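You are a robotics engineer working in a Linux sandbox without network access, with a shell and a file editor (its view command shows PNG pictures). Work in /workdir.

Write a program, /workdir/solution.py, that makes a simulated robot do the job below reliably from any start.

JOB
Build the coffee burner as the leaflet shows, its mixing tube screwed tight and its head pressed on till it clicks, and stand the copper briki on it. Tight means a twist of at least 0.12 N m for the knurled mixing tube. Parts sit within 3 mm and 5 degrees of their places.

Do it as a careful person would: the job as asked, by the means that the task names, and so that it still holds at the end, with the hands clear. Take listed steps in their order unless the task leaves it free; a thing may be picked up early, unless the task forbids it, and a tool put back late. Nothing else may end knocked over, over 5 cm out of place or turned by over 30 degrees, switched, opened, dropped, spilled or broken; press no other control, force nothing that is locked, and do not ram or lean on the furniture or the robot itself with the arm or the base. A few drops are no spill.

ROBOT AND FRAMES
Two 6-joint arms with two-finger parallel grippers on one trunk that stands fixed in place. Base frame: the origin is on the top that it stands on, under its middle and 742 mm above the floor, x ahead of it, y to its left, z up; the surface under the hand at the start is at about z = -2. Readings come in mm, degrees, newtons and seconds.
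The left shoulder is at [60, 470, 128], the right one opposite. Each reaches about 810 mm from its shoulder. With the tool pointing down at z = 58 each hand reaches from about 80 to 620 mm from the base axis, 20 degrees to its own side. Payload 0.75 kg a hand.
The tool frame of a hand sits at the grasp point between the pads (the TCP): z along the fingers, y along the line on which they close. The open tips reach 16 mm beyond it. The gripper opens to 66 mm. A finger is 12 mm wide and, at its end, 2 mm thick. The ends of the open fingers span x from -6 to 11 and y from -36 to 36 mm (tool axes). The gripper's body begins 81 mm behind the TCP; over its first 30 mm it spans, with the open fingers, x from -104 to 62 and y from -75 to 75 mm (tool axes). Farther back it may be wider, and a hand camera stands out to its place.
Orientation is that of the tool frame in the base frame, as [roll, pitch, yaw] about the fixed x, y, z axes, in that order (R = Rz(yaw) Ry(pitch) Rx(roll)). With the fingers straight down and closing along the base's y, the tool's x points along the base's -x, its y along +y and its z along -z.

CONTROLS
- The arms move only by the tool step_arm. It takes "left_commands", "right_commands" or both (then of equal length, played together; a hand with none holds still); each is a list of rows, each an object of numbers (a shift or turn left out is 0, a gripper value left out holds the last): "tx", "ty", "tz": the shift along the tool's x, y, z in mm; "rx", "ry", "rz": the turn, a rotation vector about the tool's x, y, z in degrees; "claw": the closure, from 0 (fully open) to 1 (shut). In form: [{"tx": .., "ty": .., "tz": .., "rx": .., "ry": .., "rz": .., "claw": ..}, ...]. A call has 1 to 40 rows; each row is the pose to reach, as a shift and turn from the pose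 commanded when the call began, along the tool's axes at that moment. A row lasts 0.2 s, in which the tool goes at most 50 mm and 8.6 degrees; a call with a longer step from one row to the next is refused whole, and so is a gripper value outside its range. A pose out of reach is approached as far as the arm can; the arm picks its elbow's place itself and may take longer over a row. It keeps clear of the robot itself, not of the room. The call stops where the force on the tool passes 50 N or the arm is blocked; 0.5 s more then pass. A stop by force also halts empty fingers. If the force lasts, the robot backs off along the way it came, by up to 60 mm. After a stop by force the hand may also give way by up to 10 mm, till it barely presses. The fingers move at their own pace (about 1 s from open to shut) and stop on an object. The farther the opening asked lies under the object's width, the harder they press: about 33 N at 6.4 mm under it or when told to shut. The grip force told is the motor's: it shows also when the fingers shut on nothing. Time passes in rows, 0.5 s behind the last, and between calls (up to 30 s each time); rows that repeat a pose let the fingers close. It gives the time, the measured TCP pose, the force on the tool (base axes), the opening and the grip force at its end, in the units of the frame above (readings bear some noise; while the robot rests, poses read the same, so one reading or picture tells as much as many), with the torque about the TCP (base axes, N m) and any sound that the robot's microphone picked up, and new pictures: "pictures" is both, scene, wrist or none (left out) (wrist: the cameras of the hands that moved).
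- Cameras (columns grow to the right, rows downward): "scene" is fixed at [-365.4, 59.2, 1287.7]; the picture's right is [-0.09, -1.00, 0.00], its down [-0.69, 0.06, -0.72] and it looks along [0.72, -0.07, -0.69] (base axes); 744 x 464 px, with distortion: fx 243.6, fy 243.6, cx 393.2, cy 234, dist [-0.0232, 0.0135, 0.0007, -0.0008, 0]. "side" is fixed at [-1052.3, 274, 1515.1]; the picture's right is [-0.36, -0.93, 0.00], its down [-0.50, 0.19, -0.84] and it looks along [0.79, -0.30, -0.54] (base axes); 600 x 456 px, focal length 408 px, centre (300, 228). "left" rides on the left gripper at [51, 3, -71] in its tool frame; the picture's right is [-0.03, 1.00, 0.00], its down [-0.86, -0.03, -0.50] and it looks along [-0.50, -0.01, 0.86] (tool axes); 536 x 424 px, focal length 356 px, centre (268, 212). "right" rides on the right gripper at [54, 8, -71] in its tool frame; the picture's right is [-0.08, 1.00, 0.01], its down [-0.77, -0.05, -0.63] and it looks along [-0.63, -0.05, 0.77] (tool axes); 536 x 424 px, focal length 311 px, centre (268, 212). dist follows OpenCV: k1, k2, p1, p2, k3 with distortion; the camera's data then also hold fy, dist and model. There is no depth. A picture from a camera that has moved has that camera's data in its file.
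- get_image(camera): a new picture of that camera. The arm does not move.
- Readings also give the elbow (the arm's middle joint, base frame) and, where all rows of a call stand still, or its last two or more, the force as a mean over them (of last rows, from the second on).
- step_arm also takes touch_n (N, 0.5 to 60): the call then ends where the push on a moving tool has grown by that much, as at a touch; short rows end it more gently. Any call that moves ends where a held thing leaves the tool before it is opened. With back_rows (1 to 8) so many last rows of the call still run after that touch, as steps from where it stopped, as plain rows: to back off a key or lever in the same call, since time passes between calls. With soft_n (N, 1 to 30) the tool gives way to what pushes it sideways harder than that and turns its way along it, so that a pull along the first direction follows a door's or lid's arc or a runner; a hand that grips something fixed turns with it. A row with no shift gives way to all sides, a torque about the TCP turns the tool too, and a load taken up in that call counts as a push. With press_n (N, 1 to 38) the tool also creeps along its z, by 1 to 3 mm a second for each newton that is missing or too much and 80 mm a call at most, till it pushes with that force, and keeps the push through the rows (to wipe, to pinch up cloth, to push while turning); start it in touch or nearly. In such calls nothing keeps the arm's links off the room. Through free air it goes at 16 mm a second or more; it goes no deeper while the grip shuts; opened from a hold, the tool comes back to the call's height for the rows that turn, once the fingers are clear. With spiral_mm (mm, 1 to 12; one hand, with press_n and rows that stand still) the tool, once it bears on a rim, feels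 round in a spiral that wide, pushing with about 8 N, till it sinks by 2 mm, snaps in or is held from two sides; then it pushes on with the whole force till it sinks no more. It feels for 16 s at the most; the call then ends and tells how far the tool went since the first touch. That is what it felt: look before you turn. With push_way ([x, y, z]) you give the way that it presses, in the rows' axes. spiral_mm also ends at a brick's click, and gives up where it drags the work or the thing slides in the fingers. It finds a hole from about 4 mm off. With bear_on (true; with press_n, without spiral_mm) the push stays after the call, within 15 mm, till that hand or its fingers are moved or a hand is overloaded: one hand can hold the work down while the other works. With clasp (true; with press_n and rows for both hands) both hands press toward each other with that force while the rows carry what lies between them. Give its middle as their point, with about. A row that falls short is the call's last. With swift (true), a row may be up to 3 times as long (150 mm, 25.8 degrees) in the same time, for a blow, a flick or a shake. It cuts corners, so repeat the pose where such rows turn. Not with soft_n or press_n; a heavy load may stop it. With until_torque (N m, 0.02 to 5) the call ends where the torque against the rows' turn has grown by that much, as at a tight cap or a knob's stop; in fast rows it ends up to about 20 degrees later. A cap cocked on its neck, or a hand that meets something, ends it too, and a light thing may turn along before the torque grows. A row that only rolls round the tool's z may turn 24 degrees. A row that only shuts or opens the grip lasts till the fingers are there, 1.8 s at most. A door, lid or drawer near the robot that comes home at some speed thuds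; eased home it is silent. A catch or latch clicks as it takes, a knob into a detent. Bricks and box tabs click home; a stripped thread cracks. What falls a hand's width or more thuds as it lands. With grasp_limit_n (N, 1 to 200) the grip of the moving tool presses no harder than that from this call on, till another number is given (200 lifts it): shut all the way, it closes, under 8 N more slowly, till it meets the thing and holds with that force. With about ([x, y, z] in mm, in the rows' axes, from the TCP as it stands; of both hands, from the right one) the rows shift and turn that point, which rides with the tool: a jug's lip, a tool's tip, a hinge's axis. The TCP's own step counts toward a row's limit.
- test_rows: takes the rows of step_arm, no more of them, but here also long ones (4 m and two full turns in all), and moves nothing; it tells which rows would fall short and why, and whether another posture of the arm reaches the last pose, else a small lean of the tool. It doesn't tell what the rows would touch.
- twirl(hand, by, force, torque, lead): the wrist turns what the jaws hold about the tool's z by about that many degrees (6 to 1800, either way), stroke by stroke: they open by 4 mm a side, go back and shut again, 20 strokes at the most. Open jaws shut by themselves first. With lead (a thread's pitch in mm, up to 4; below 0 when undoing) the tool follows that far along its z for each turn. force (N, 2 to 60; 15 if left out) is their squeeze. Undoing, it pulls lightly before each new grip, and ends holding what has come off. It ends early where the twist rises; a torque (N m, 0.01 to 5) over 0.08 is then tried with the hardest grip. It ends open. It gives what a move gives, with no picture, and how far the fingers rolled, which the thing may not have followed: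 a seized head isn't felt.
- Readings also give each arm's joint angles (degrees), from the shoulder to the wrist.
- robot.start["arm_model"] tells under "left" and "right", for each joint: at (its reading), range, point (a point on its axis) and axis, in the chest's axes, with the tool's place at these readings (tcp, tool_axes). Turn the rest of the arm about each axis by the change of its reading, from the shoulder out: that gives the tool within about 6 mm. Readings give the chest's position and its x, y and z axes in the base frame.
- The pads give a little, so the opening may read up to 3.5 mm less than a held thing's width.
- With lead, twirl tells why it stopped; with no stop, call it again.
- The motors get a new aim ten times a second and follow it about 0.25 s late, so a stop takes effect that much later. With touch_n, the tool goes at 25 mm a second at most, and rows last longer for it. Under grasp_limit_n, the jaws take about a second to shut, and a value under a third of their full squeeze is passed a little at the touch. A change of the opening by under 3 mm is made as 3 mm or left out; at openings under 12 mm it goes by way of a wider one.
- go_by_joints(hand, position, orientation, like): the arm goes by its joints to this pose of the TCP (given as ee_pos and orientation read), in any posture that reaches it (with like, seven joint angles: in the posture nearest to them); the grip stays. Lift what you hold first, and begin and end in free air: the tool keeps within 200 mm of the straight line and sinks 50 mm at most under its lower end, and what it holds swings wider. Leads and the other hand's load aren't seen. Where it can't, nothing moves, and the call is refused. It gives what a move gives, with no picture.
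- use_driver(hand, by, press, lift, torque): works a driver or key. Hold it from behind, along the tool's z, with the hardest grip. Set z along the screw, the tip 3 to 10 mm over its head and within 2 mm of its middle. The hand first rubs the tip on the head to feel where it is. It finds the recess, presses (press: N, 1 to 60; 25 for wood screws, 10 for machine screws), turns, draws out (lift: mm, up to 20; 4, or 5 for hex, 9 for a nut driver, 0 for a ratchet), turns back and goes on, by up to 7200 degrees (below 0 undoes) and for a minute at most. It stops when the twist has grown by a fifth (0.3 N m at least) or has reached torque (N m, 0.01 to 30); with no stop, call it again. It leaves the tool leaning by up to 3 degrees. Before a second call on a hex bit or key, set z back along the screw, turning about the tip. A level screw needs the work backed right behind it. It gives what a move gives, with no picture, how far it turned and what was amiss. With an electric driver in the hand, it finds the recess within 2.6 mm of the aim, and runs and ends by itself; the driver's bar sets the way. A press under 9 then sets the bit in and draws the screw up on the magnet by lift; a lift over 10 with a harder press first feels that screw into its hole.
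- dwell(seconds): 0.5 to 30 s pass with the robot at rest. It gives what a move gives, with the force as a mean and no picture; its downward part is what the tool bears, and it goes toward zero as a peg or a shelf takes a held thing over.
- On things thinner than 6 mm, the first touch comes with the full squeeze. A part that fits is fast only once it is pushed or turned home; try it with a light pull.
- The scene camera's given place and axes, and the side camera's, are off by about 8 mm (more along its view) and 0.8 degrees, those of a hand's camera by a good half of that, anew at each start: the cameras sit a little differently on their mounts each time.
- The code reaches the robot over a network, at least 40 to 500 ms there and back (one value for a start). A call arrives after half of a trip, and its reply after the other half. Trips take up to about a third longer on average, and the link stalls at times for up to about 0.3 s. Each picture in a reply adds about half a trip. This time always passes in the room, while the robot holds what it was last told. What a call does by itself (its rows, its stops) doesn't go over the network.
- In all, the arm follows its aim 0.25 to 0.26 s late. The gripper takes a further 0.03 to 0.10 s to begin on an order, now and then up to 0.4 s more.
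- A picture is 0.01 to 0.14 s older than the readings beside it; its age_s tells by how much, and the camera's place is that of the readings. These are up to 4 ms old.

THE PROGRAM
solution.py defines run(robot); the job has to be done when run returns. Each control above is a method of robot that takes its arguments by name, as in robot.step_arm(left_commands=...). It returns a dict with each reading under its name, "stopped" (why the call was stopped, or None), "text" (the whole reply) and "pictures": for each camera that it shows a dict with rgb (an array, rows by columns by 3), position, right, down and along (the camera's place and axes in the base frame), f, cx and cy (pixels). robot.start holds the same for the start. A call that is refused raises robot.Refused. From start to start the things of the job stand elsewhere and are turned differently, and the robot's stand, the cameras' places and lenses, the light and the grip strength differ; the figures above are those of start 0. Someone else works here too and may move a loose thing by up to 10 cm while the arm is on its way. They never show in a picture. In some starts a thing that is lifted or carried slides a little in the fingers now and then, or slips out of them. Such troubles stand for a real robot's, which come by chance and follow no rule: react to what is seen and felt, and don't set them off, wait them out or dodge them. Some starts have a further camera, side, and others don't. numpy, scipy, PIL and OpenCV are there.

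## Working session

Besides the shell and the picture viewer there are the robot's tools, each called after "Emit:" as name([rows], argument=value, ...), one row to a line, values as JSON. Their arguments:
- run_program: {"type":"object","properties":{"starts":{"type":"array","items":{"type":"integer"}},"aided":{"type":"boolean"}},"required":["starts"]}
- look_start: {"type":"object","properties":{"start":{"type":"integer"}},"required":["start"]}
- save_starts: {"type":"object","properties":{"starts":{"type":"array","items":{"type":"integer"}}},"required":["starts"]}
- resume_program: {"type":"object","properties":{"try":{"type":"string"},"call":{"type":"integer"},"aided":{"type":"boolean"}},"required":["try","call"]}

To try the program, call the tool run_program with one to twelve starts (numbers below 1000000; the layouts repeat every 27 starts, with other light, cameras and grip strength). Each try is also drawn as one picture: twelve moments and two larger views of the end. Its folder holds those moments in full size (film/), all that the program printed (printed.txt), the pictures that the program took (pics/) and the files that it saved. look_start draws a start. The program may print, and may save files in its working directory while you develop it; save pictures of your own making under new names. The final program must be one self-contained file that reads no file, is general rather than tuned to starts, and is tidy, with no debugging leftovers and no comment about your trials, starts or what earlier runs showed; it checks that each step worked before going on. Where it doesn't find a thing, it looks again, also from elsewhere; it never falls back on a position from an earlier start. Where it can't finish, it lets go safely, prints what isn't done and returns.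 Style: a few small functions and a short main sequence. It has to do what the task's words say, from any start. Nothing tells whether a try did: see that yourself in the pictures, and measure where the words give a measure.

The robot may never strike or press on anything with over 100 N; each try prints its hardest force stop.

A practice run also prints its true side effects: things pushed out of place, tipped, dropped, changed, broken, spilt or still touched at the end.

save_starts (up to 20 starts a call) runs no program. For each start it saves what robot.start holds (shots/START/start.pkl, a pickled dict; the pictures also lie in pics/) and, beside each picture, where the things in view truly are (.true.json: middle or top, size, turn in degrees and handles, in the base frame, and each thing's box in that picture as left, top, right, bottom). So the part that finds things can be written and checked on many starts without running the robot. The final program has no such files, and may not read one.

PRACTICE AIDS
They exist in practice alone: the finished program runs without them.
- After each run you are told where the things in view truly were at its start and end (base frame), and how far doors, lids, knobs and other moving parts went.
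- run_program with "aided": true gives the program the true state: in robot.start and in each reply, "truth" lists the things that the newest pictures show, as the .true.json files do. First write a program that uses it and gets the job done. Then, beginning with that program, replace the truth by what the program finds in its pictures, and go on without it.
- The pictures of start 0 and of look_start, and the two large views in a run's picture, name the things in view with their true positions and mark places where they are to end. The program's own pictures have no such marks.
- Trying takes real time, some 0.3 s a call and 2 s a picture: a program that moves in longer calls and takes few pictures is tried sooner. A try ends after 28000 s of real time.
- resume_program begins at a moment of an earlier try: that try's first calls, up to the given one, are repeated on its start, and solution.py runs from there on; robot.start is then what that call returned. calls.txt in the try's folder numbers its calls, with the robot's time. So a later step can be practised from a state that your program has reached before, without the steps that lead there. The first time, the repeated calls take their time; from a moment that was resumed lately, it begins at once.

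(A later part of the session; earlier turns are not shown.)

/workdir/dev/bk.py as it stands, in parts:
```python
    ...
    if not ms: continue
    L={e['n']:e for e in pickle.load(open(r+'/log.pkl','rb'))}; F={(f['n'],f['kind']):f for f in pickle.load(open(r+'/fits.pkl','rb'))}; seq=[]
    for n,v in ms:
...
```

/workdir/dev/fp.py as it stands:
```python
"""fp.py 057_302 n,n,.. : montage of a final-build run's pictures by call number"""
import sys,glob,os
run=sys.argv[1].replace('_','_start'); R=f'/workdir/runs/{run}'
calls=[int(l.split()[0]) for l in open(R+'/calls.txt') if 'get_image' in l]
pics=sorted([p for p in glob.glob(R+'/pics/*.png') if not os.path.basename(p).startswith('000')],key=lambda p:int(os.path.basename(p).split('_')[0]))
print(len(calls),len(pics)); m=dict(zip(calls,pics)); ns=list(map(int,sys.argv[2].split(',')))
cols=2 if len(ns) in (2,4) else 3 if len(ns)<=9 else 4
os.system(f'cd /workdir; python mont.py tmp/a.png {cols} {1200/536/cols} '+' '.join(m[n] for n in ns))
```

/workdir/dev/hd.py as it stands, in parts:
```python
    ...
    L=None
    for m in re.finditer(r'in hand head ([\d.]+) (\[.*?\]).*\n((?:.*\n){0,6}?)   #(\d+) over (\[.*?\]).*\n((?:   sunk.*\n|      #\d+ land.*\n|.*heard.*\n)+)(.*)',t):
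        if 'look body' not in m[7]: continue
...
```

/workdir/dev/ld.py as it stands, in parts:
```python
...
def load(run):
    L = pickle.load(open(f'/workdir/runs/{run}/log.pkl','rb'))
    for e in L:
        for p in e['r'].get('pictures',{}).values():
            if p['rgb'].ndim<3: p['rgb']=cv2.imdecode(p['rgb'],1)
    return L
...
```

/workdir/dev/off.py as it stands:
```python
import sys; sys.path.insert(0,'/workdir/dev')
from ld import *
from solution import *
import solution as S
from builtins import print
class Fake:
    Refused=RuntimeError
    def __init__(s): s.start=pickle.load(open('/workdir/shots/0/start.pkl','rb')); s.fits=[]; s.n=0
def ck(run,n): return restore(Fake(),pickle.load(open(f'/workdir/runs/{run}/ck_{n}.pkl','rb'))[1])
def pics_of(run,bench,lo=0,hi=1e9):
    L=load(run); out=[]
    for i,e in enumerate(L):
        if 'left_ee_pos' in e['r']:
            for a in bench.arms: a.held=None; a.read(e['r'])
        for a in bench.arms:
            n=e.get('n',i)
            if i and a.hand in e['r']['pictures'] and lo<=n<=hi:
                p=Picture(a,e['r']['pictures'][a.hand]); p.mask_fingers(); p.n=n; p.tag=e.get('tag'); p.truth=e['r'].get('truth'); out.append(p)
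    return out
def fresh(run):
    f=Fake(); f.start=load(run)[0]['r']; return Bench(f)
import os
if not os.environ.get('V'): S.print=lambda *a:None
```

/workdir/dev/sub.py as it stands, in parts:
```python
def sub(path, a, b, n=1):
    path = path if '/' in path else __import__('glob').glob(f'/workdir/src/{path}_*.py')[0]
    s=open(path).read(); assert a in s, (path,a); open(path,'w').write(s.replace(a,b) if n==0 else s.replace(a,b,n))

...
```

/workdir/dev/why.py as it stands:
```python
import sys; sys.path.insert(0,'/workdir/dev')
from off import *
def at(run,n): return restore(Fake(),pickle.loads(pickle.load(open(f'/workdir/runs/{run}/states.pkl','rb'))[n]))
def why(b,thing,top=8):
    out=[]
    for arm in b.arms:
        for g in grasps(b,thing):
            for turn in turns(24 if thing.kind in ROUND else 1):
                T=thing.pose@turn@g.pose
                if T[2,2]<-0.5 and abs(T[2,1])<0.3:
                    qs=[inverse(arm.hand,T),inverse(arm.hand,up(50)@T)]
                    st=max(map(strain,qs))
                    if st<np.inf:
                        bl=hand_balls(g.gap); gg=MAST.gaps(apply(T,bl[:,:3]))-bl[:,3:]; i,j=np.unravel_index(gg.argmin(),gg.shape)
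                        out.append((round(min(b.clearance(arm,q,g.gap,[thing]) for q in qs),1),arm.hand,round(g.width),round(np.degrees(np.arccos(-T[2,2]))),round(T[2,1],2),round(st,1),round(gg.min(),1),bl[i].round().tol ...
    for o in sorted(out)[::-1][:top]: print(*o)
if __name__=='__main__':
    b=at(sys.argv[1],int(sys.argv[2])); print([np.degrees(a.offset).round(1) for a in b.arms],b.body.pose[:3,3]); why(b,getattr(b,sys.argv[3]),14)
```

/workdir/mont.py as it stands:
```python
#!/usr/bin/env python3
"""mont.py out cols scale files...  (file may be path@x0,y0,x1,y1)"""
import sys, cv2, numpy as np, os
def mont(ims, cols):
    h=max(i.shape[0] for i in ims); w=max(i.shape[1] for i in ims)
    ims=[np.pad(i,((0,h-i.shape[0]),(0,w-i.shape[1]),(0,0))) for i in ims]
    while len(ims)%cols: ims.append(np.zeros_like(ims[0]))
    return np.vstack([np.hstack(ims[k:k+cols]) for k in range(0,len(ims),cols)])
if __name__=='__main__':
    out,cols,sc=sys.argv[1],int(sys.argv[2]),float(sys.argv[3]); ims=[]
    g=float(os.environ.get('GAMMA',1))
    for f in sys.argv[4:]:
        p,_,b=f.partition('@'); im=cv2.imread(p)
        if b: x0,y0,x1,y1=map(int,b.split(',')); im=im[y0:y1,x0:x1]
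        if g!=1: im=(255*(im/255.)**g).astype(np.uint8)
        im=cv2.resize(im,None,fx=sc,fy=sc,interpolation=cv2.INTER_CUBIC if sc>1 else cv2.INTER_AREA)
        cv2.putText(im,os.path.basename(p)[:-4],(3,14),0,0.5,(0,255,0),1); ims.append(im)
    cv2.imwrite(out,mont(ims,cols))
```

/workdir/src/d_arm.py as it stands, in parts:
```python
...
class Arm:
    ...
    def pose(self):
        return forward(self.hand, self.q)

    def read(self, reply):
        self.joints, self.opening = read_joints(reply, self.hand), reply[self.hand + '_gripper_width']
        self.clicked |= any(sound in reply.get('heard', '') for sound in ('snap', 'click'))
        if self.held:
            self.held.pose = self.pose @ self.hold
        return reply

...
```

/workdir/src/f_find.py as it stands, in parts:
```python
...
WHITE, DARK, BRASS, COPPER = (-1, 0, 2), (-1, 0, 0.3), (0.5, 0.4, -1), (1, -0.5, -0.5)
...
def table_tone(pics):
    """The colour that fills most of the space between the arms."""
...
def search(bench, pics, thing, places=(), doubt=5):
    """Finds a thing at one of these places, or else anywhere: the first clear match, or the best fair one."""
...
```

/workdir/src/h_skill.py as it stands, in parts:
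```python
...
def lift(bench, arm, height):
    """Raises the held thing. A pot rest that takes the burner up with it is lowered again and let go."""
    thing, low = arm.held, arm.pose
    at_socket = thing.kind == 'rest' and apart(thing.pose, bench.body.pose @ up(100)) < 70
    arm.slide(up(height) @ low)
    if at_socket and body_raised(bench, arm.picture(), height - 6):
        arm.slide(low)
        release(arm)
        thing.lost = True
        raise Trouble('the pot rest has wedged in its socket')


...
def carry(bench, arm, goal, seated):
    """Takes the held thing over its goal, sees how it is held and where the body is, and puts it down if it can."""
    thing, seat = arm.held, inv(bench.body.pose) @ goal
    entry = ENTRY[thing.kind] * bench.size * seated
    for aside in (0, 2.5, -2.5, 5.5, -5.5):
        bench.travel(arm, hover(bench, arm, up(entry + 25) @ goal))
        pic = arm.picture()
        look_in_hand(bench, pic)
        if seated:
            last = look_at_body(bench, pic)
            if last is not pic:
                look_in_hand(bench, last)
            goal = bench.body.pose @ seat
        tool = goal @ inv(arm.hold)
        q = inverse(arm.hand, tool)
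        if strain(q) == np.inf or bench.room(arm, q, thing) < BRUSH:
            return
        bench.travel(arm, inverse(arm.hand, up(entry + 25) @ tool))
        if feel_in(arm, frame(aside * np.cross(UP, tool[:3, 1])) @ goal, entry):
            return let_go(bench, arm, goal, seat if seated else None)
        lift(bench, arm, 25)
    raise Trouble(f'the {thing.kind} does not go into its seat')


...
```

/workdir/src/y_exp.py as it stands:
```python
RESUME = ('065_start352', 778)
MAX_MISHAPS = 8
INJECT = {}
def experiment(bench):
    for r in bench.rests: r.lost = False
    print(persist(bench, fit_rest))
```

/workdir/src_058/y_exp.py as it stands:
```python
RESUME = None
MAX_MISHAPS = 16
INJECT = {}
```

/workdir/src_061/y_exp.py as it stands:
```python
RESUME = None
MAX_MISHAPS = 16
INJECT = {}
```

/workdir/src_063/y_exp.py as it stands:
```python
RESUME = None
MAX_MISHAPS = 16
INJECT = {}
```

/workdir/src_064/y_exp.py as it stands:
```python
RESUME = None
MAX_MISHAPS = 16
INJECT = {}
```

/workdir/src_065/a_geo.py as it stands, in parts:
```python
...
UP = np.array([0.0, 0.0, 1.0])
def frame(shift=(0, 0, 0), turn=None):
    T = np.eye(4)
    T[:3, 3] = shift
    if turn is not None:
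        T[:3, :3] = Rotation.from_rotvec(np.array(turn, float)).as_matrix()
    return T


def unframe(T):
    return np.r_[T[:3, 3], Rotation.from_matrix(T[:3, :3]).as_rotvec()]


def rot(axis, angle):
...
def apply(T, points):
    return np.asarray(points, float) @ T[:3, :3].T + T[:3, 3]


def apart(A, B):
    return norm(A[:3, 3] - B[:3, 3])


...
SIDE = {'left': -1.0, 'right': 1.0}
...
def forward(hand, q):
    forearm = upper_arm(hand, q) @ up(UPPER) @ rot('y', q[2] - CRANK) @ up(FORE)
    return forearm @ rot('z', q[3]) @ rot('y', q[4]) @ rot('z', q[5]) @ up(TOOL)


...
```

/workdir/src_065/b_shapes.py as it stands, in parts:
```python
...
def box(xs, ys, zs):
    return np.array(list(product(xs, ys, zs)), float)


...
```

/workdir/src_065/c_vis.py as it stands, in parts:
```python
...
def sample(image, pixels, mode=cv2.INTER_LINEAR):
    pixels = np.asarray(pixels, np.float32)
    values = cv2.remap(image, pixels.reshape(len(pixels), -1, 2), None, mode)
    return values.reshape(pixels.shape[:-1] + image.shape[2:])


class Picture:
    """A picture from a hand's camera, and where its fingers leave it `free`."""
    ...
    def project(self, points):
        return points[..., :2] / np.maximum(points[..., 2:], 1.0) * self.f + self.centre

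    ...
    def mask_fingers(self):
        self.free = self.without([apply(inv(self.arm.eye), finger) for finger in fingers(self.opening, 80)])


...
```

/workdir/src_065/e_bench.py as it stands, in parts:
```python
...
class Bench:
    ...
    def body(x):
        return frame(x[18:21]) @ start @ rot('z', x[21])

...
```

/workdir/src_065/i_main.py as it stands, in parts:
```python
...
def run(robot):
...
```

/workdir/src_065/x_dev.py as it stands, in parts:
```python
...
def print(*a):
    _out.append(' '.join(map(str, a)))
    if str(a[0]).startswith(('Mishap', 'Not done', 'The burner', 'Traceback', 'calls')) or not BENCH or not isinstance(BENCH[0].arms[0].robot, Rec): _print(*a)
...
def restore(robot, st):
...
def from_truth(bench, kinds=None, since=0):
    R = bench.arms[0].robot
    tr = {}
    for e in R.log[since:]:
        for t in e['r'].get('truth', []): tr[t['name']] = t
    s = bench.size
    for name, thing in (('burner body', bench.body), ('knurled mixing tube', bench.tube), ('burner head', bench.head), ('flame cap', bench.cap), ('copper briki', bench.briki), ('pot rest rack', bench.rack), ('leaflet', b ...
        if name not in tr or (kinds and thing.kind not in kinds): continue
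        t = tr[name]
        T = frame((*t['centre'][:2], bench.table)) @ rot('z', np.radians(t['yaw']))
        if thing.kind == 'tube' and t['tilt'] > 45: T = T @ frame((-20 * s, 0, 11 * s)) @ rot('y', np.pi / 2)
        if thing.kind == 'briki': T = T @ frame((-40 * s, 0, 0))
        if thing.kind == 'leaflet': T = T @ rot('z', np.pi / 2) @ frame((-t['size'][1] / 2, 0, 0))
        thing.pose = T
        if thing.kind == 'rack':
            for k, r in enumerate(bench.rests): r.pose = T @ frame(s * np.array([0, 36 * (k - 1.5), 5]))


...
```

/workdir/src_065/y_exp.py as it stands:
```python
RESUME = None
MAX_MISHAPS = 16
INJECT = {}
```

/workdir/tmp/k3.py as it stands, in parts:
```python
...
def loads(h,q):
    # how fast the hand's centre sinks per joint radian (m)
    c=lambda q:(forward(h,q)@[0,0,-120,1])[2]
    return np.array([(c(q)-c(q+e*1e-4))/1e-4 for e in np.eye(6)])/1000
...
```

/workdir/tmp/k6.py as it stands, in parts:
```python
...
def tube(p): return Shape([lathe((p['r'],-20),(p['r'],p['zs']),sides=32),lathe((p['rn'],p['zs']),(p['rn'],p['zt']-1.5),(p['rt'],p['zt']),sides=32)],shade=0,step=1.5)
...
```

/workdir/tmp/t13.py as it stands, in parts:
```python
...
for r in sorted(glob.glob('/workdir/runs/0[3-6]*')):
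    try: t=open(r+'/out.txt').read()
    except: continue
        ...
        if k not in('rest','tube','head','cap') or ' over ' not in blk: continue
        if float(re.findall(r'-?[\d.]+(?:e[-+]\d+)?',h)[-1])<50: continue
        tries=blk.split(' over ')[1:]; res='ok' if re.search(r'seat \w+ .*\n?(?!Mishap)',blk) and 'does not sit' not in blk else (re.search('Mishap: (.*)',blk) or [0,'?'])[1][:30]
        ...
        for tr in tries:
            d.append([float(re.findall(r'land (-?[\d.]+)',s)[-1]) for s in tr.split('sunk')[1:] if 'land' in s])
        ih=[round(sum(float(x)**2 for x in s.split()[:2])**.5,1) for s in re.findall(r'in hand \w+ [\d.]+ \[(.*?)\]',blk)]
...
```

```bash
cd /workdir; cat > tmp/t17.py <<'E'
import sys; sys.path.insert(0,'/workdir/dev')
from why import *
import glob,re
from multiprocessing import Pool
def job(run):
    R=f'/workdir/runs/{run}'
    try: txt=open(R+'/out.txt').read(); ST=pickle.load(open(R+'/states.pkl','rb')); L={e['n']:e for e in pickle.load(open(R+'/log.pkl','rb'))}
    except Exception: return []
    out=[]
    for blk in re.split(r'\n(?=== )',txt):
        h=blk.split('\n')[0].split()
        if h[0]!='==' or h[2]!='rest' or ' over ' not in blk or float(re.findall(r'-?[\d.]+(?:e[-+]\d+)?',blk.split('\n')[0])[-1])<50: continue
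        ns=list(map(int,re.findall(r'#(\d+) over',blk))); n=ns[0]
        if n not in ST: continue
        s=pickle.loads(ST[n]); a=[a for a in s['arms'] if a['held'] is not None][0]; T=forward(a['hand'],a['joints']+a['offset']); P=T@a['hold']; B=s['things'][0]['pose']
        tr=L[n]['r'].get('truth',[]); body=[t for t in tr if t['name']=='burner body']; mid=apply(P,s['size']*np.array([-14.5,0,34.3]))
        rests=sorted([t for t in tr if t['name']=='pot rest'],key=lambda t:norm(mid-t['centre']))
        if not body or not rests or norm(mid-rests[0]['centre'])>25: continue
        dy=np.radians(body[0]['yaw'])-unframe(B)[5]; dy=(dy+np.pi/4)%(np.pi/2)-np.pi/4
        err=apply(rot('z',-dy),np.array(rests[0]['centre'])-body[0]['centre'])-(mid-B[:3,3]-56*s['size']*UP)
        lat=np.cross(UP,T[:3,1]); first=[float(x) for x in re.findall(r'land (-?[\d.]+)',blk.split(' over ')[1].split('sunk')[1])]
        ih=re.findall(r'#(\d+) in hand rest ([\d.]+)',blk.split(' over ')[0])
        out.append(dict(run=run,n=n,hand=a['hand'],w=float(h[h.index('w')+1]),lean=np.degrees(np.arcsin(T[2,0])),lat=err@lat,clos=err@T[:3,1],rad=err@P[:3,0],z=err[2],tilt=rests[0]['tilt'],tries=len(ns),rim=first[-1]>15 if first else False,ih=ih))
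    return out
runs=[r.split('/')[-1] for r in sorted(glob.glob('/workdir/runs/0[4-6]*'))]
with Pool(2) as p: R=sum(p.map(job,runs,1),[])
pickle.dump(R,open('/workdir/tmp/ins.pkl','wb'))
for hand in SIDE:
    for lo,hi in((-60,-30),(-30,-18),(-18,-6),(-6,6),(6,18),(18,30),(30,60)):
        X=[r for r in R if r['hand']==hand and r['w']>30 and lo<r['lean']<=hi]
        if X: A=np.array([[r[k] for k in('lat','clos','rad','z','tilt','rim')]+[r['tries']>1] for r in X],float); print(hand,lo,hi,len(X),A.mean(0),A.std(0)[:4])
for r in R:
    if r['tries']>1: print(r['run'][:3]+r['run'][-3:],r['n'],r['hand'],r['w'],round(r['lean']),np.array([r[k] for k in('lat','clos','rad','z','tilt')]),r['tries'],r['ih'])
E
python tmp/t17.py
```

```text
left -60 -30 2 [ 1.17 -1.01  1.01 -0.54  0.5   0.    0.  ] [0.91 0.04 0.04 0.2 ]
left -18 -6 3 [ 0.35 -1.14 -1.14  0.38  1.    0.    0.  ] [0.19 0.36 0.36 0.31]
left -6 6 13 [ 0.79 -0.19 -0.1   0.51  1.62  0.23  0.15] [0.53 1.11 1.11 0.81]
left 6 18 1 [ 1.08  0.13  0.12 -0.83  1.    0.    0.  ] [0. 0. 0. 0.]
right -60 -30 5 [ 1.29 -0.24 -0.34  0.34  1.6   0.2   0.  ] [0.61 0.78 0.74 0.56]
right -30 -18 28 [ 0.6   0.23 -0.3   0.59  1.07  0.04  0.  ] [0.8  0.7  0.67 0.86]
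right -18 -6 55 [ 0.68  0.37 -0.49  0.22  1.07  0.02  0.  ] [0.72 0.89 0.84 0.76]
right -6 6 82 [ 0.71  0.12 -0.39 -0.2   1.13  0.13  0.04] [0.92 0.74 0.65 1.4 ]
right 6 18 54 [ 0.33  0.07 -0.25 -0.46  0.98  0.04  0.04] [0.97 0.68 0.64 2.08]
right 18 30 33 [ 0.13  0.27 -0.05 -0.52  0.94  0.06  0.  ] [0.73 0.81 0.86 2.43]
right 30 60 14 [-0.23 -0.25  0.07  0.83  0.79  0.    0.  ] [0.53 0.54 0.59 0.67]
042259 610 right 4.3 -39 [-3.4   1.91  3.33 -8.    8.  ] 2 [('591', '0.85'), ('593', '0.79')]
042262 591 right 42.7 12 [ 0.99 -0.63 -0.65  1.21  3.  ] 3 [('581', '0.74')]
042265 534 right 45.2 1 [ 1.58 -0.    0.01  0.81  1.  ] 3 [('528', '0.83')]
043267 702 right 41.7 1 [ 1.75  0.4  -0.4   0.79  1.  ] 3 [('684', '0.84')]
049280 503 right 3.8 -39 [-0.84 -0.83  0.84 -1.51  3.  ] 2 [('496', '0.93'), ('498', '0.87')]
049280 585 right 3.8 26 [ 0.42 -0.7  -0.37 -8.14  5.  ] 2 [('583', '0.85')]
049287 684 right 4.1 25 [ 0.63  1.1   0.62 -1.93  3.  ] 3 [('673', '0.96'), ('675', '0.89')]
052295 547 left 43.8 0 [0.36 1.13 1.13 0.55 3.  ] 5 [('540', '0.67')]
052295 674 right 4.1 -40 [-0.59 -1.53  0.69 -9.75  5.  ] 3 [('653', '0.8'), ('656', '0.93')]
052295 795 right 4.1 -40 [ 1.98  0.67 -1.98 -2.    9.  ] 5 [('785', '0.54'), ('787', '0.4')]
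058307 508 right 3.8 -38 [-2.06  1.22  2.06  0.64  2.  ] 2 [('498', '0.9'), ('500', '0.77')]
060322 506 left 43.9 0 [1.58 1.51 1.49 1.26 3.  ] 3 [('502', '0.62')]
060322 692 right 4.1 -40 [ 0.01 -2.39 -0.   -0.    1.  ] 2 [('675', '0.34'), ('678', '0.92')]
061329 669 right 3.8 12 [1.77 0.73 1.77 0.64 0.  ] 3 [('665', '0.87'), ('667', '0.95')]
063343 493 right 42.7 13 [ 1.96 -0.27 -0.27  0.5   1.  ] 3 [('488', '0.88')]
065352 549 right 40.7 -3 [-0.71 -0.23  0.24  0.06  4.  ] 4 [('537', '0.77')]
```

```bash
cd /workdir; cat > tmp/t18.py <<'E'
import glob,re,numpy as np
rows=[]
for r in sorted(glob.glob('/workdir/runs/0[3-6]*')):
    try: t=open(r+'/out.txt').read()
    except: continue
    if r.split('/')[-1][:3]<'036': continue
    for blk in re.split(r'\n(?=== )',t):
        h=blk.split('\n')[0]; k=h.split()[2] if h.startswith('==') else ''
        if k!='rest' or ' over ' not in blk or float(re.findall(r'-?[\d.]+(?:e[-+]\d+)?',h)[-1])<50: continue
        tries=blk.split(' over ')[1:]; ok=bool(re.search(r'seat \w+',blk))
        m=re.findall(r'land (-?[\d.]+) \[(.*?)\]',tries[-1])
        if m: rows.append((round(float(np.linalg.norm([float(x) for x in m[-1][1].split()])),1),float(m[-1][0]),len(tries),tries[-1].count('sunk'),ok,r[-12:-9]+r[-3:]))
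print(sorted(rows)[::-1][:14]); print([r for r in rows if not r[4]])
E
python tmp/t18.py
```

```text
[(6.2, -0.6, 2, 1, False, '036236'), (5.7, 5.6, 1, 3, True, '043270'), (4.7, 4.2, 1, 3, True, '043270'), (4.5, 1.9, 2, 2, True, '060322'), (4.2, 0.7, 1, 2, True, '036236'), (4.0, 5.3, 1, 3, True, '060322'), (3.8, 1.6, 1, 1, True, '060321'), (3.7, 4.5, 1, 3, True, '045278'), (3.7, 1.4, 1, 2, True, '052295'), (3.4, 9.5, 1, 3, True, '045272'), (3.3, 4.0, 4, 3, False, '065352'), (3.2, 3.6, 5, 3, True, '052295'), (3.1, 5.6, 1, 3, True, '052295'), (3.0, 1.9, 1, 2, True, '060322')]
[(6.2, -0.6, 2, 1, False, '036236'), (0.9, 5.5, 1, 3, False, '042263'), (2.2, 19.0, 5, 4, False, '052295'), (3.3, 4.0, 4, 3, False, '065352')]
```

```bash
cd /workdir; python - <<'E'
import sys; sys.path.insert(0,'dev')
from sub import *
sub('h',"    for aside in (0, 2.5, -2.5, 5.5, -5.5):","    for aside in (-0.6, -2.6, 1.4, -0.6, -4.6, 3.4):")
E
printf 'RESUME = None\nMAX_MISHAPS = 16\nINJECT = {}\n' > src/y_exp.py; ./build.sh; cp -r src src_067
```

```text
(no output)
```

Emit:
run_program(starts=[357,358,359,360,361,362,363,364], aided=true)

```text
start 357: the program ran to its end; ended at 1105 s after 687 calls; force stops 0; side effects: none; picture: runs/067_start357/film.png
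truly, at the start (base frame, mm): burner body middle [145.0, 99.0, 49.0], turned 36.0 degrees; flame cap middle [178.0, 398.0, 2.0], turned -157.0 degrees; pot rest middle [53.0, -284.0, 33.0], turned -39.0 degrees; pot rest middle [75.0, -258.0, 33.0], turned -39.0 degrees; pot rest middle [96.0, -232.0, 33.0], turned -39.0 degrees; pot rest middle [117.0, -207.0, 33.0], turned -39.0 degrees; copper briki middle [223.0, -104.0, 37.0], turned 21.0 degrees; knurled mixing tube middle [-4.0, -82.0, 7.0], turned -26.0 degrees; burner head middle [200.0, 260.0, 4.0], turned 83.0 degrees; leaflet middle [454.0, -7.0, 136.0], turned -94.0 degrees; pot rest rack middle [96.0, -254.0, 6.0], turned -39.0 degrees
truly, at the end (base frame, mm): burner body middle [145.0, 99.0, 49.0], turned 36.0 degrees; flame cap middle [145.0, 100.0, 126.0], turned -158.0 degrees; pot rest middle [118.0, 82.0, 113.0], turned -144.0 degrees; pot rest middle [125.0, 126.0, 113.0], turned 126.0 degrees; pot rest middle [170.0, 118.0, 113.0], turned 36.0 degrees; pot rest middle [163.0, 73.0, 113.0], turned -54.0 degrees; copper briki middle [173.0, 120.0, 184.0], turned 36.0 degrees; knurled mixing tube middle [145.0, 99.0, 101.0], turned 109.0 degrees; burner head middle [145.0, 99.0, 119.0], turned 59.0 degrees; pot rest rack middle [95.0, -256.0, 6.0], turned -40.0 degrees; ouzo glass middle [562.0, -489.0, 48.0], turned -32.0 degrees
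Mishap: the cap slipped out of the fingers
The burner is built and the briki is on it.
calls 687 cpu 108

start 358: the program ran to its end; ended at 1306 s after 712 calls; force stops 0; side effects: none; picture: runs/067_start358/film.png
truly, at the start (base frame, mm): burner body middle [185.0, 116.0, 52.0], turned -77.0 degrees; flame cap middle [268.0, 411.0, 4.0], turned 24.0 degrees; pot rest middle [11.0, -127.0, 36.0], turned -89.0 degrees; pot rest middle [45.0, -127.0, 36.0], turned -89.0 degrees; pot rest middle [80.0, -126.0, 36.0], turned -89.0 degrees; pot rest middle [115.0, -126.0, 36.0], turned -89.0 degrees; copper briki middle [211.0, -27.0, 40.0], turned 163.0 degrees; knurled mixing tube middle [330.0, 37.0, 9.0], turned 28.0 degrees; burner head middle [314.0, 204.0, 5.0], turned 133.0 degrees; leaflet middle [489.0, 31.0, 134.0], turned -98.0 degrees; pot rest rack middle [63.0, -141.0, 8.0], turned -89.0 degrees; cappuccino cup middle [496.0, 596.0, 30.0], turned -66.0 degrees
truly, at the end (base frame, mm): burner body middle [183.0, 119.0, 52.0], turned -77.0 degrees; flame cap middle [183.0, 119.0, 133.0], turned -23.0 degrees; pot rest middle [215.0, 126.0, 119.0], turned 12.0 degrees; pot rest middle [151.0, 112.0, 119.0], turned -167.0 degrees; pot rest middle [176.0, 151.0, 120.0], turned 103.0 degrees; pot rest middle [190.0, 86.0, 119.0], turned -77.0 degrees; copper briki middle [192.0, 82.0, 194.0], turned -77.0 degrees; knurled mixing tube middle [183.0, 119.0, 107.0], turned 98.0 degrees; burner head middle [183.0, 119.0, 125.0], turned 115.0 degrees; cappuccino cup middle [496.0, 596.0, 30.0], turned -66.0 degrees; ouzo glass middle [570.0, -411.0, 53.0], turned -32.0 degrees
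The burner is built and the briki is on it.
calls 712 cpu 124

start 359: the program ran to its end; ended at 1314 s after 711 calls; force stops 0; side effects: none; picture: runs/067_start359/film.png
truly, at the start (base frame, mm): burner body middle [283.0, -116.0, 49.0], turned 99.0 degrees; flame cap middle [261.0, 44.0, -2.0], turned -53.0 degrees; pot rest middle [27.0, -153.0, 31.0], turned -109.0 degrees; pot rest middle [62.0, -165.0, 31.0], turned -109.0 degrees; pot rest middle [97.0, -178.0, 31.0], turned -109.0 degrees; pot rest middle [132.0, -190.0, 31.0], turned -109.0 degrees; copper briki middle [269.0, -389.0, 36.0], turned -57.0 degrees; knurled mixing tube middle [176.0, 179.0, 2.0], turned 34.0 degrees; burner head middle [119.0, -38.0, -1.0], turned -97.0 degrees; cappuccino cup middle [529.0, 506.0, 24.0], turned -56.0 degrees; pot rest rack middle [74.0, -186.0, 2.0], turned -109.0 degrees
truly, at the end (base frame, mm): burner body middle [283.0, -116.0, 49.0], turned 99.0 degrees; flame cap middle [283.0, -116.0, 135.0], turned -72.0 degrees; pot rest middle [278.0, -81.0, 120.0], turned 99.0 degrees; pot rest middle [248.0, -122.0, 121.0], turned -171.0 degrees; pot rest middle [290.0, -151.0, 120.0], turned -81.0 degrees; copper briki middle [276.0, -75.0, 200.0], turned 99.0 degrees; knurled mixing tube middle [283.0, -116.0, 107.0], turned 142.0 degrees; burner head middle [283.0, -116.0, 127.0], turned -41.0 degrees; cappuccino cup middle [529.0, 506.0, 24.0], turned -56.0 degrees; pot rest rack middle [74.0, -193.0, 2.0], turned -110.0 degrees
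Mishap: the head is not seen where it should be
Mishap: the briki slipped out of the fingers
The burner is built and the briki is on it.
calls 711 cpu 107

start 360: the program ran to its end; ended at 1268 s after 764 calls; force stops 0; side effects: none; picture: runs/067_start360/film.png
truly, at the start (base frame, mm): burner body middle [254.0, 60.0, 49.0], turned 29.0 degrees; flame cap middle [117.0, 201.0, -1.0], turned 123.0 degrees; pot rest middle [321.0, -166.0, 32.0], turned -175.0 degrees; pot rest middle [324.0, -201.0, 32.0], turned -175.0 degrees; pot rest middle [327.0, -237.0, 32.0], turned -175.0 degrees; pot rest middle [330.0, -273.0, 32.0], turned -175.0 degrees; copper briki middle [166.0, -189.0, 37.0], turned 13.0 degrees; knurled mixing tube middle [88.0, 26.0, 4.0], turned -73.0 degrees; burner head middle [-3.0, 192.0, 1.0], turned -151.0 degrees; pot rest rack middle [311.0, -221.0, 4.0], turned -175.0 degrees; leaflet middle [513.0, -70.0, 132.0], turned -95.0 degrees; ouzo glass middle [556.0, -545.0, 42.0], turned -125.0 degrees
truly, at the end (base frame, mm): burner body middle [254.0, 61.0, 49.0], turned 28.0 degrees; flame cap middle [254.0, 61.0, 133.0], turned -104.0 degrees; pot rest middle [270.0, 31.0, 119.0], turned -62.0 degrees; pot rest middle [223.0, 45.0, 119.0], turned -152.0 degrees; pot rest middle [237.0, 92.0, 119.0], turned 118.0 degrees; pot rest middle [284.0, 77.0, 119.0], turned 28.0 degrees; copper briki middle [290.0, 80.0, 196.0], turned 29.0 degrees; knurled mixing tube middle [254.0, 61.0, 105.0], turned 39.0 degrees; burner head middle [254.0, 61.0, 125.0], turned -107.0 degrees; pot rest rack middle [309.0, -223.0, 4.0], turned -176.0 degrees; ouzo glass middle [556.0, -545.0, 42.0], turned -125.0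 degrees
Mishap: the tube slipped out of the fingers
Mishap: the tube is not seen where it should be
The burner is built and the briki is on it.
calls 764 cpu 147

start 361: the program ran to its end; ended at 1576 s after 963 calls; force stops 0; side effects: none; picture: runs/067_start361/film.png
truly, at the start (base frame, mm): burner body middle [238.0, 104.0, 45.0], turned 135.0 degrees; flame cap middle [-6.0, 282.0, -2.0], turned -109.0 degrees; pot rest middle [315.0, -204.0, 29.0], turned 168.0 degrees; pot rest middle [307.0, -237.0, 29.0], turned 168.0 degrees; pot rest middle [300.0, -270.0, 29.0], turned 167.0 degrees; pot rest middle [293.0, -304.0, 29.0], turned 168.0 degrees; copper briki middle [244.0, -104.0, 33.0], turned 14.0 degrees; knurled mixing tube middle [86.0, -24.0, 2.0], turned -56.0 degrees; burner head middle [75.0, 136.0, -1.0], turned -115.0 degrees; leaflet middle [500.0, 8.0, 130.0], turned -85.0 degrees; pot rest rack middle [290.0, -251.0, 2.0], turned 168.0 degrees
truly, at the end (base frame, mm): burner body middle [240.0, 108.0, 45.0], turned 105.0 degrees; flame cap middle [240.0, 107.0, 124.0], turned -168.0 degrees; pot rest middle [249.0, 76.0, 111.0], turned -75.0 degrees; pot rest middle [209.0, 99.0, 111.0], turned -165.0 degrees; pot rest middle [231.0, 139.0, 111.0], turned 105.0 degrees; pot rest middle [272.0, 116.0, 111.0], turned 15.0 degrees; copper briki middle [230.0, 145.0, 184.0], turned 105.0 degrees; knurled mixing tube middle [240.0, 108.0, 98.0], turned 82.0 degrees; burner head middle [240.0, 108.0, 117.0], turned -84.0 degrees; pot rest rack middle [288.0, -253.0, 2.0], turned 168.0 degrees; cappuccino cup middle [528.0, 487.0, 28.0], turned -123.0 degrees; ouzo glass middle [553.0, -488.0, 44.0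], turned -90.0 degrees
Mishap: the rest does not go into its seat
Mishap: the rest is not seen where it should be
The burner is built and the briki is on it.
calls 963 cpu 156

start 362: the program ran to its end; ended at 1533 s after 759 calls; force stops 0; side effects: none; picture: runs/067_start362/film.png
truly, at the start (base frame, mm): burner body middle [213.0, 19.0, 50.0], turned 29.0 degrees; flame cap middle [132.0, 262.0, 3.0], turned 71.0 degrees; pot rest middle [193.0, -193.0, 34.0], turned -55.0 degrees; pot rest middle [220.0, -173.0, 34.0], turned -54.0 degrees; pot rest middle [248.0, -153.0, 34.0], turned -54.0 degrees; pot rest middle [275.0, -134.0, 34.0], turned -54.0 degrees; copper briki middle [47.0, -230.0, 38.0], turned 88.0 degrees; knurled mixing tube middle [6.0, 248.0, 8.0], turned 160.0 degrees; burner head middle [214.0, 173.0, 4.0], turned 122.0 degrees; leaflet middle [479.0, 76.0, 130.0], turned -100.0 degrees; pot rest rack middle [242.0, -174.0, 7.0], turned -54.0 degrees; ouzo glass middle [520.0, -509.0, 46.0], turned -91.0 degrees
truly, at the end (base frame, mm): burner body middle [213.0, 19.0, 50.0], turned 29.0 degrees; flame cap middle [132.0, 262.0, 3.0], turned 71.0 degrees; pot rest middle [193.0, -193.0, 34.0], turned -55.0 degrees; pot rest middle [220.0, -173.0, 34.0], turned -54.0 degrees; pot rest middle [248.0, -153.0, 34.0], turned -54.0 degrees; pot rest middle [275.0, -134.0, 34.0], turned -54.0 degrees; copper briki middle [47.0, -230.0, 38.0], turned 88.0 degrees; knurled mixing tube middle [6.0, 248.0, 8.0], turned 160.0 degrees; burner head middle [214.0, 173.0, 4.0], turned 122.0 degrees; pot rest rack middle [242.0, -174.0, 7.0], turned -54.0 degrees; ouzo glass middle [520.0, -509.0, 46.0],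 turned -91.0 degrees; cappuccino cup middle [557.0, 545.0, 34.0], turned -135.0 degrees
Mishap: the tube is not seen where it should be
Mishap: the tube is not seen where it should be
Mishap: the tube is not seen where it should be
Mishap: the tube is not seen where it should be
Mishap: the tube is not seen where it should be
Mishap: the tube is not seen where it should be
Mishap: the tube is not seen where it should be
Mishap: the tube is out of reach
Mishap: the fingers did not close on the tube
Mishap: the tube is not seen where it should be
Mishap: the tube is not seen where it should be
Mishap: the tube is not seen where it should be
Mishap: the tube is not seen where it should be
Mishap: the tube is out of reach
Mishap: the tube is out of reach
Mishap: the tube is not seen where it should be
Mishap: the tube is out of reach
Traceback line 1848, in run
    job(R)
    ~~~^^^
  File "solution.py", line 1702, in job
    while steps and persist(bench, steps[0][1]):
                    ~~~~~~~^^^^^^^^^^^^^^^^^^^^
  File "solution.py", line 1680, in persist
    mishap(bench, attempt)  # DEBUG
    ~~~~~~^^^^^^^^^^^^^^^^
  File "solution.py", line 1791, in mishap
    if R.mishaps > MAX_MISHAPS: raise RuntimeError('too many mishaps')
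                                ^^^^^^^^^^^^^^^^^^^^^^^^^^^^^^^^^^^^^^
RuntimeError: too many mishaps

calls 759 cpu 681

start 363: the program ran to its end; ended at 1396 s after 909 calls; force stops 0; side effects: none; picture: runs/067_start363/film.png
truly, at the start (base frame, mm): burner body middle [225.0, -105.0, 50.0], turned -170.0 degrees; flame cap middle [128.0, 55.0, -1.0], turned 128.0 degrees; pot rest middle [214.0, -429.0, 32.0], turned -89.0 degrees; pot rest middle [251.0, -428.0, 32.0], turned -89.0 degrees; pot rest middle [287.0, -427.0, 32.0], turned -89.0 degrees; pot rest middle [324.0, -426.0, 32.0], turned -89.0 degrees; copper briki middle [149.0, -258.0, 37.0], turned 175.0 degrees; knurled mixing tube middle [252.0, 43.0, 4.0], turned 19.0 degrees; burner head middle [157.0, 281.0, 0.0], turned 130.0 degrees; cappuccino cup middle [415.0, 467.0, 28.0], turned -105.0 degrees; pot rest rack middle [269.0, -442.0, 3.0], turned -89.0 degrees; ouzo glass middle [604.0, -484.0, 41.0], turned -56.0 degrees; wine jug middle [409.0, 791.0, 53.0], turned -30.0 degrees
truly, at the end (base frame, mm): burner body middle [226.0, -107.0, 50.0], turned -170.0 degrees; flame cap middle [226.0, -107.0, 135.0], turned 105.0 degrees; pot rest middle [220.0, -73.0, 120.0], turned 100.0 degrees; pot rest middle [191.0, -113.0, 120.0], turned -170.0 degrees; pot rest middle [232.0, -141.0, 121.0], turned -80.0 degrees; pot rest middle [260.0, -101.0, 120.0], turned 10.0 degrees; copper briki middle [186.0, -114.0, 199.0], turned -169.0 degrees; knurled mixing tube middle [226.0, -107.0, 107.0], turned 91.0 degrees; burner head middle [226.0, -107.0, 127.0], turned -39.0 degrees; pot rest rack middle [267.0, -443.0, 3.0], turned -89.0 degrees;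 cappuccino cup middle [415.0, 467.0, 28.0], turned -105.0 degrees
Mishap: the tube slipped out of the fingers
Mishap: the tube slipped out of the fingers
Mishap: the tube is not seen where it should be
The burner is built and the briki is on it.
calls 909 cpu 163

start 364: the program ran to its end; ended at 1104 s after 644 calls; force stops 0; side effects: none; picture: runs/067_start364/film.png
truly, at the start (base frame, mm): burner body middle [222.0, 117.0, 52.0], turned 30.0 degrees; flame cap middle [126.0, 338.0, 1.0], turned 34.0 degrees; pot rest middle [351.0, -308.0, 34.0], turned -45.0 degrees; pot rest middle [377.0, -282.0, 34.0], turned -46.0 degrees; pot rest middle [403.0, -257.0, 34.0], turned -45.0 degrees; pot rest middle [429.0, -231.0, 34.0], turned -45.0 degrees; copper briki middle [158.0, -159.0, 39.0], turned 167.0 degrees; knurled mixing tube middle [186.0, -33.0, 6.0], turned -62.0 degrees; burner head middle [73.0, 58.0, 3.0], turned 20.0 degrees; leaflet middle [447.0, 84.0, 136.0], turned -76.0 degrees; pot rest rack middle [400.0, -280.0, 6.0], turned -45.0 degrees; ouzo glass middle [605.0, -505.0, 45.0], turned -35.0 degrees
truly, at the end (base frame, mm): burner body middle [220.0, 119.0, 52.0], turned 26.0 degrees; flame cap middle [220.0, 120.0, 136.0], turned -90.0 degrees; pot rest middle [205.0, 150.0, 122.0], turned 116.0 degrees; pot rest middle [189.0, 104.0, 122.0], turned -154.0 degrees; pot rest middle [235.0, 88.0, 122.0], turned -64.0 degrees; pot rest middle [251.0, 135.0, 122.0], turned 26.0 degrees; copper briki middle [256.0, 137.0, 199.0], turned 26.0 degrees; knurled mixing tube middle [220.0, 119.0, 108.0], turned 109.0 degrees; burner head middle [220.0, 119.0, 128.0], turned 62.0 degrees; cappuccino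 cup middle [376.0, 620.0, 29.0], turned -140.0 degrees; pot rest rack middle [397.0, -284.0, 6.0], turned -46.0 degrees
The burner is built and the briki is on it.
calls 644 cpu 100
```

```bash
cd /workdir; grep -v 'truth' runs/067_start362/out.txt | sed -n '4,44p' | cut -c1-170
```

```text
cal [[1.0, -0.4, -0.1, -1.7, 1.0, -1.3, 0.2, -0.0, -0.0], [-0.1, -0.1, -0.1, 0.9, -0.8, 1.5, -0.0, 0.1, 0.0]] 0.94 [214.9  19.7  -2.5] [1.3 1.6 0.9 1.7 3.3 5.2 2.8 1.9 2.
   knob [1001, 8, 3, 5]
      tint 81.1
      tint 31.9
   search briki 0.9 [  48.99 -267.76   -2.53] [0. 0. 1.]
   handle -30.8 -23.2 156
      tint 92.6
   search cap 0.98 [132.02 262.02  -2.53] [0. 0. 1.]
      tint 116.5
   search head 0.81 [215.36 173.22  -2.53] [0. 0. 1.]
      tint 60.2
   search rack 0.85 [ 244.3  -173.47   -2.53] [0. 0. 1.]
      tint 13.5
   search tube 0.15 [ 555.52 -183.72    7.81] [-1.  0.  0.]
      tint 12.7
   search tube 0.31 [225.43 -29.14   7.81] [-1.  0.  0.]
      tint 11.7
   search tube 0.43 [237.09  83.67   7.81] [-1.  0.  0.]
== #91 tube cost 10.6 left lean 90 w 37.6 to [300.   270.     7.81]
   #95 look tube 0.2 [ 5.34  1.39 -0.47] [-0.07 -0.38 -3.03] 1
   #97 look tube 0.2 [ -0.69 -12.9    2.17] [0.02 0.26 3.  ] 1
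   #99 look tube 0.2 [ 0.38  2.74 -0.24] [0.   0.01 0.43] 1
Mishap: the tube is not seen where it should be
   !! #99 ['taken'] [50.0, 66.0]
      tint 82.2
   search tube 0.41 [236.77  85.15   7.81] [0.5  0.87 0.  ]
      tint 11.1
   search tube 0.39 [248.   -14.97   7.81] [-1.  0.  0.]
      tint 10.3
   search tube 0.42 [236.68  85.34   7.81] [-1.  0.  0.]
      tint 9.5
   search tube 0.42 [236.66  85.3    7.81] [-1.  0.  0.]
== #137 tube cost 10.8 left lean 90 w 37.6 to [292.35 131.52   7.81]
   #141 look tube 0.24 [-1.17 -0.29  0.06] [0.03 0.26 1.96] 1
   #143 look tube 0.18 [ 1.46  0.43 -0.01] [0.   0.03 0.75] 1
   #145 look tube 0.29 [ 0.08 -0.94 -0.14] [-0.07 -0.41  5.42] 1
Mishap: the tube is not seen where it should be
   !! #145 ['taken'] [50.0, 66.0]
      tint 82.6
   search tube 0.44 [238.09  84.41   7.81] [-0.5  -0.87  0.  ]
      tint 10.5
```

```bash
cd /workdir; python dev/fp.py 067_362 4,6,8,24,26,28; python - <<'E'
import sys; sys.path.insert(0,'/workdir/dev')
from why import *
b=at('067_start362',91); print([a.table_tone for a in b.arms],[np.exp(a.table_tone/100)-25 for a in b.arms])
E
```

```text
313 313
[array([539., 532., 450.]), array([535., 531., 434.])] [array([194.2 , 179.38,  65.02]), array([185.61, 177.35,  51.71])]Traceback (most recent call last):
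  File "/workdir/dev/fp.py", line 8, in <module>
    os.system(f'cd /workdir; python mont.py tmp/a.png {cols} {1200/536/cols} '+' '.join(m[n] for n in ns))
                                                                               ~~~~~~~~^^^^^^^^^^^^^^^^^^
  File "/workdir/dev/fp.py", line 8, in <genexpr>
    os.system(f'cd /workdir; python mont.py tmp/a.png {cols} {1200/536/cols} '+' '.join(m[n] for n in ns))
                                                                                        ~^^^
KeyError: 4
```

View /workdir/tmp/a.png

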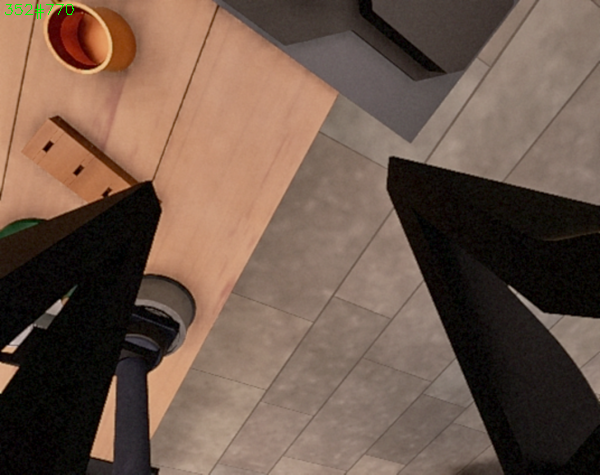

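```bash
cd /workdir; ns=$(grep get_image runs/067_start362/calls.txt | head -16 | awk '{print $1}' | sed -n '3p;4p;5p;11p;12p;13p' | paste -sd,); echo $ns; python dev/fp.py 067_362 $ns
```

```text
10,12,14,28,30,32
313 313
```

View /workdir/tmp/a.png

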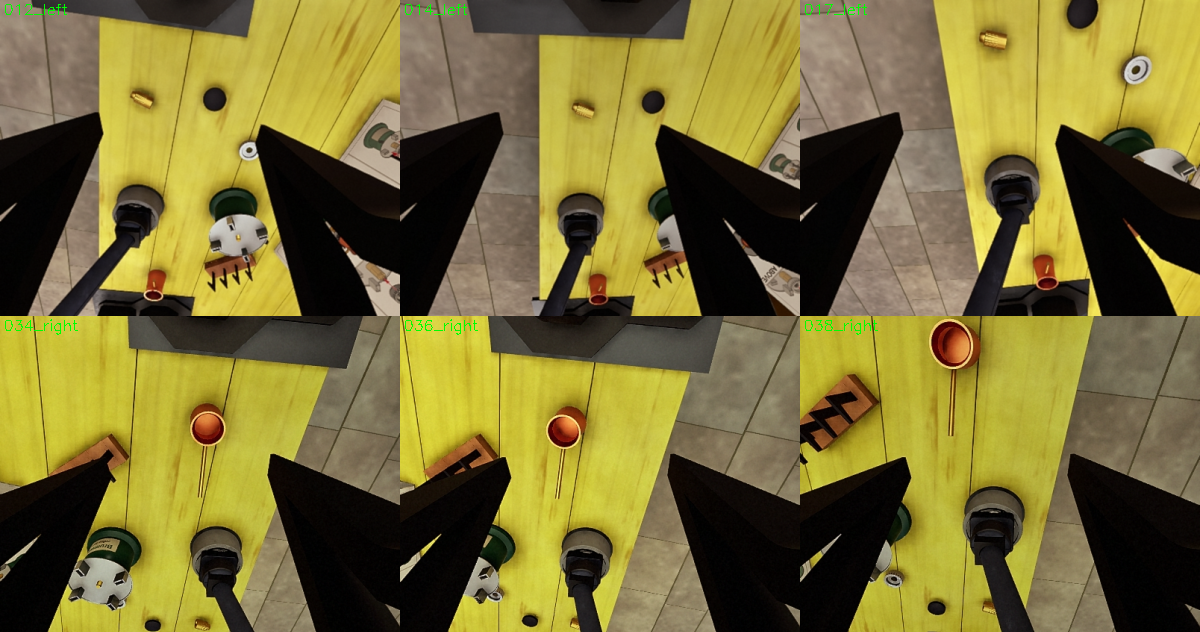

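```bash
cd /workdir; ls shots | wc -l; cat > tmp/t19.py <<'E'
"""cache: first survey pictures + bench state after the search, for every distinct start"""
import sys; sys.path.insert(0,'/workdir/dev')
from why import *
import glob,re,os
from multiprocessing import Pool
def job(run):
    R=f'/workdir/runs/{run}'; dst=f'/workdir/tmp/sv/{run[-3:]}.pkl'
    if os.path.exists(dst): return
    try: txt=open(R+'/out.txt').read(); ST=pickle.load(open(R+'/states.pkl','rb'))
    except Exception: return
    m=re.search(r'== #(\d+)',txt)
    if 'search briki' not in txt or not m or int(m[1]) not in ST or 1 not in ST: return
    b=restore(Fake(),pickle.loads(ST[int(m[1])])); pics=pics_of(run,b,1,60)[:16]; tr={}
    for p in pics:
        for t in p.truth or []: tr.setdefault(t['name'],t)
    pickle.dump(dict(run=run,state=ST[int(m[1])],truth=tr,pics=[dict(hand=p.arm.hand,joints=p.joints,opening=p.opening,n=p.n,png=cv2.imencode('.png',p.rgb)[1],f=p.f,cx=p.centre[0]+.5,cy=p.centre[1]+.5) for p in pics]),open(dst,'wb'))
os.makedirs('/workdir/tmp/sv',exist_ok=True)
runs={r[-3:]:r.split('/')[-1] for r in sorted(glob.glob('/workdir/runs/0[3-6]*'))[::-1] if os.path.exists(r+'/states.pkl')}
with Pool(2) as p: p.map(job,sorted(runs.values()),1)
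print(len(os.listdir('/workdir/tmp/sv')))
E
cp tmp/t19.py dev/mksv.py; time python dev/mksv.py
cat > dev/sv.py <<'E'
"""sv(start) -> bench, survey pictures, truth (cache made by mksv.py)"""
import sys; sys.path.insert(0,'/workdir/dev')
from why import *
import glob
STARTS=sorted(p[-7:-4] for p in glob.glob('/workdir/tmp/sv/*.pkl'))
def sv(k):
    d=pickle.load(open(f'/workdir/tmp/sv/{k}.pkl','rb')); b=restore(Fake(),pickle.loads(d['state'])); pics=[]
    for p in d['pics']:
        a=b.arms[p['hand']=='right']; a.joints,a.opening=p['joints'],p['opening']
        q=Picture(a,dict(p,rgb=cv2.imdecode(p['png'],-1))); q.mask_fingers(); q.n=p['n']; pics.append(q)
    for a in b.arms: a.table_tone=table_tone([p for p in pics if p.arm is a])
    return b,pics,d['truth']
def where(b,tr,name):
    B=tr['burner body']; dy=np.radians(B['yaw'])-unframe(b.body.pose)[5]; dy=(dy+np.pi/4)%(np.pi/2)-np.pi/4
    return apply(rot('z',-dy),np.array(tr[name]['centre'])-B['centre'])+b.body.pose[:3,3]+56*b.size*UP
E
cat > tmp/t20.py <<'E'
import sys; sys.path.insert(0,'/workdir/dev')
from sv import *
from multiprocessing import Pool
def job(k):
    b,pics,tr=sv(k)
    if 'knurled mixing tube' not in tr: return None
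    c=where(b,tr,'knurled mixing tube'); mid=apply(b.tube.pose,20*UP)
    if norm(mid-c)<15: c=apply(b.tube.pose,16*UP)
    best=None
    for p in pics:
        px=p.project(apply(inv(p.pose),c+box((-5,0,5),(-5,0,5),[0])))
        if sample(p.free,px,cv2.INTER_NEAREST).all():
            d=apart(p.pose,frame(c))
            if best is None or d<best[0]:
                x,y=px[4].astype(int); crop=cv2.copyMakeBorder(p.rgb,40,40,40,40,0)[y:y+80,x:x+80]
                best=(d,k,p.arm.table_tone,sample(p.colour,px).mean(0),crop)
    return best
with Pool(2) as p: R=[r for r in p.map(job,STARTS) if r]
R.sort(key=lambda r:(r[3]-r[2])@BRASS)
ch=lambda t:np.array([t[0]-t[1],t[1]-t[2],t.mean()])
for r in R[:12]: print(r[1],'table',ch(r[2]).round(),'brass',ch(r[3]).round(),round((r[3]-r[2])@BRASS))
for n,i in(('table',2),('brass',3)): print(n,np.percentile([ch(r[i]) for r in R],[0,5,50,95,100],axis=0).T.round())
C=[r[4] for r in R]; C+=[0*C[0]]*(-len(C)%15)
cv2.imwrite('/workdir/tmp/a.png',np.vstack([np.hstack(C[i:i+15]) for i in range(0,len(C),15)])[...,::-1])
E
python tmp/t20.py
```

```text
60
134
267 table [ 21.  40. 483.] brass [ 21.  32. 470.] -6
246 table [ 26.  26. 493.] brass [ 26.  24. 505.] -4
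362 table [  7.  82. 507.] brass [ 18.  74. 503.] -2
278 table [ 26.  35. 486.] brass [ 25.  35. 491.] -1
311 table [ 18.  38. 505.] brass [ 19.  37. 502.] -1
323 table [ 21.  54. 494.] brass [ 22.  53. 491.] -1
225 table [ 21.  34. 485.] brass [ 21.  35. 487.] 0
215 table [ 30.  61. 493.] brass [ 21.  69. 503.] 2
244 table [ 10.  54. 522.] brass [ 10.  56. 517.] 2
208 table [ 16.  61. 510.] brass [ 17.  63. 509.] 2
330 table [ 15.  87. 500.] brass [ 20.  97. 505.] 12
310 table [ 27.  57. 496.] brass [ 25.  73. 506.] 14
table [[ -1.   8.  20.  31.  37.]
 [ 16.  25.  40.  74.  87.]
 [472. 478. 498. 520. 532.]]
brass [[  3.  10.  20.  31.  39.]
 [ 24.  60.  89. 110. 130.]
 [458. 469. 491. 512. 526.]]
real	3m18.598s
user	6m9.217s
sys	0m8.887s
```

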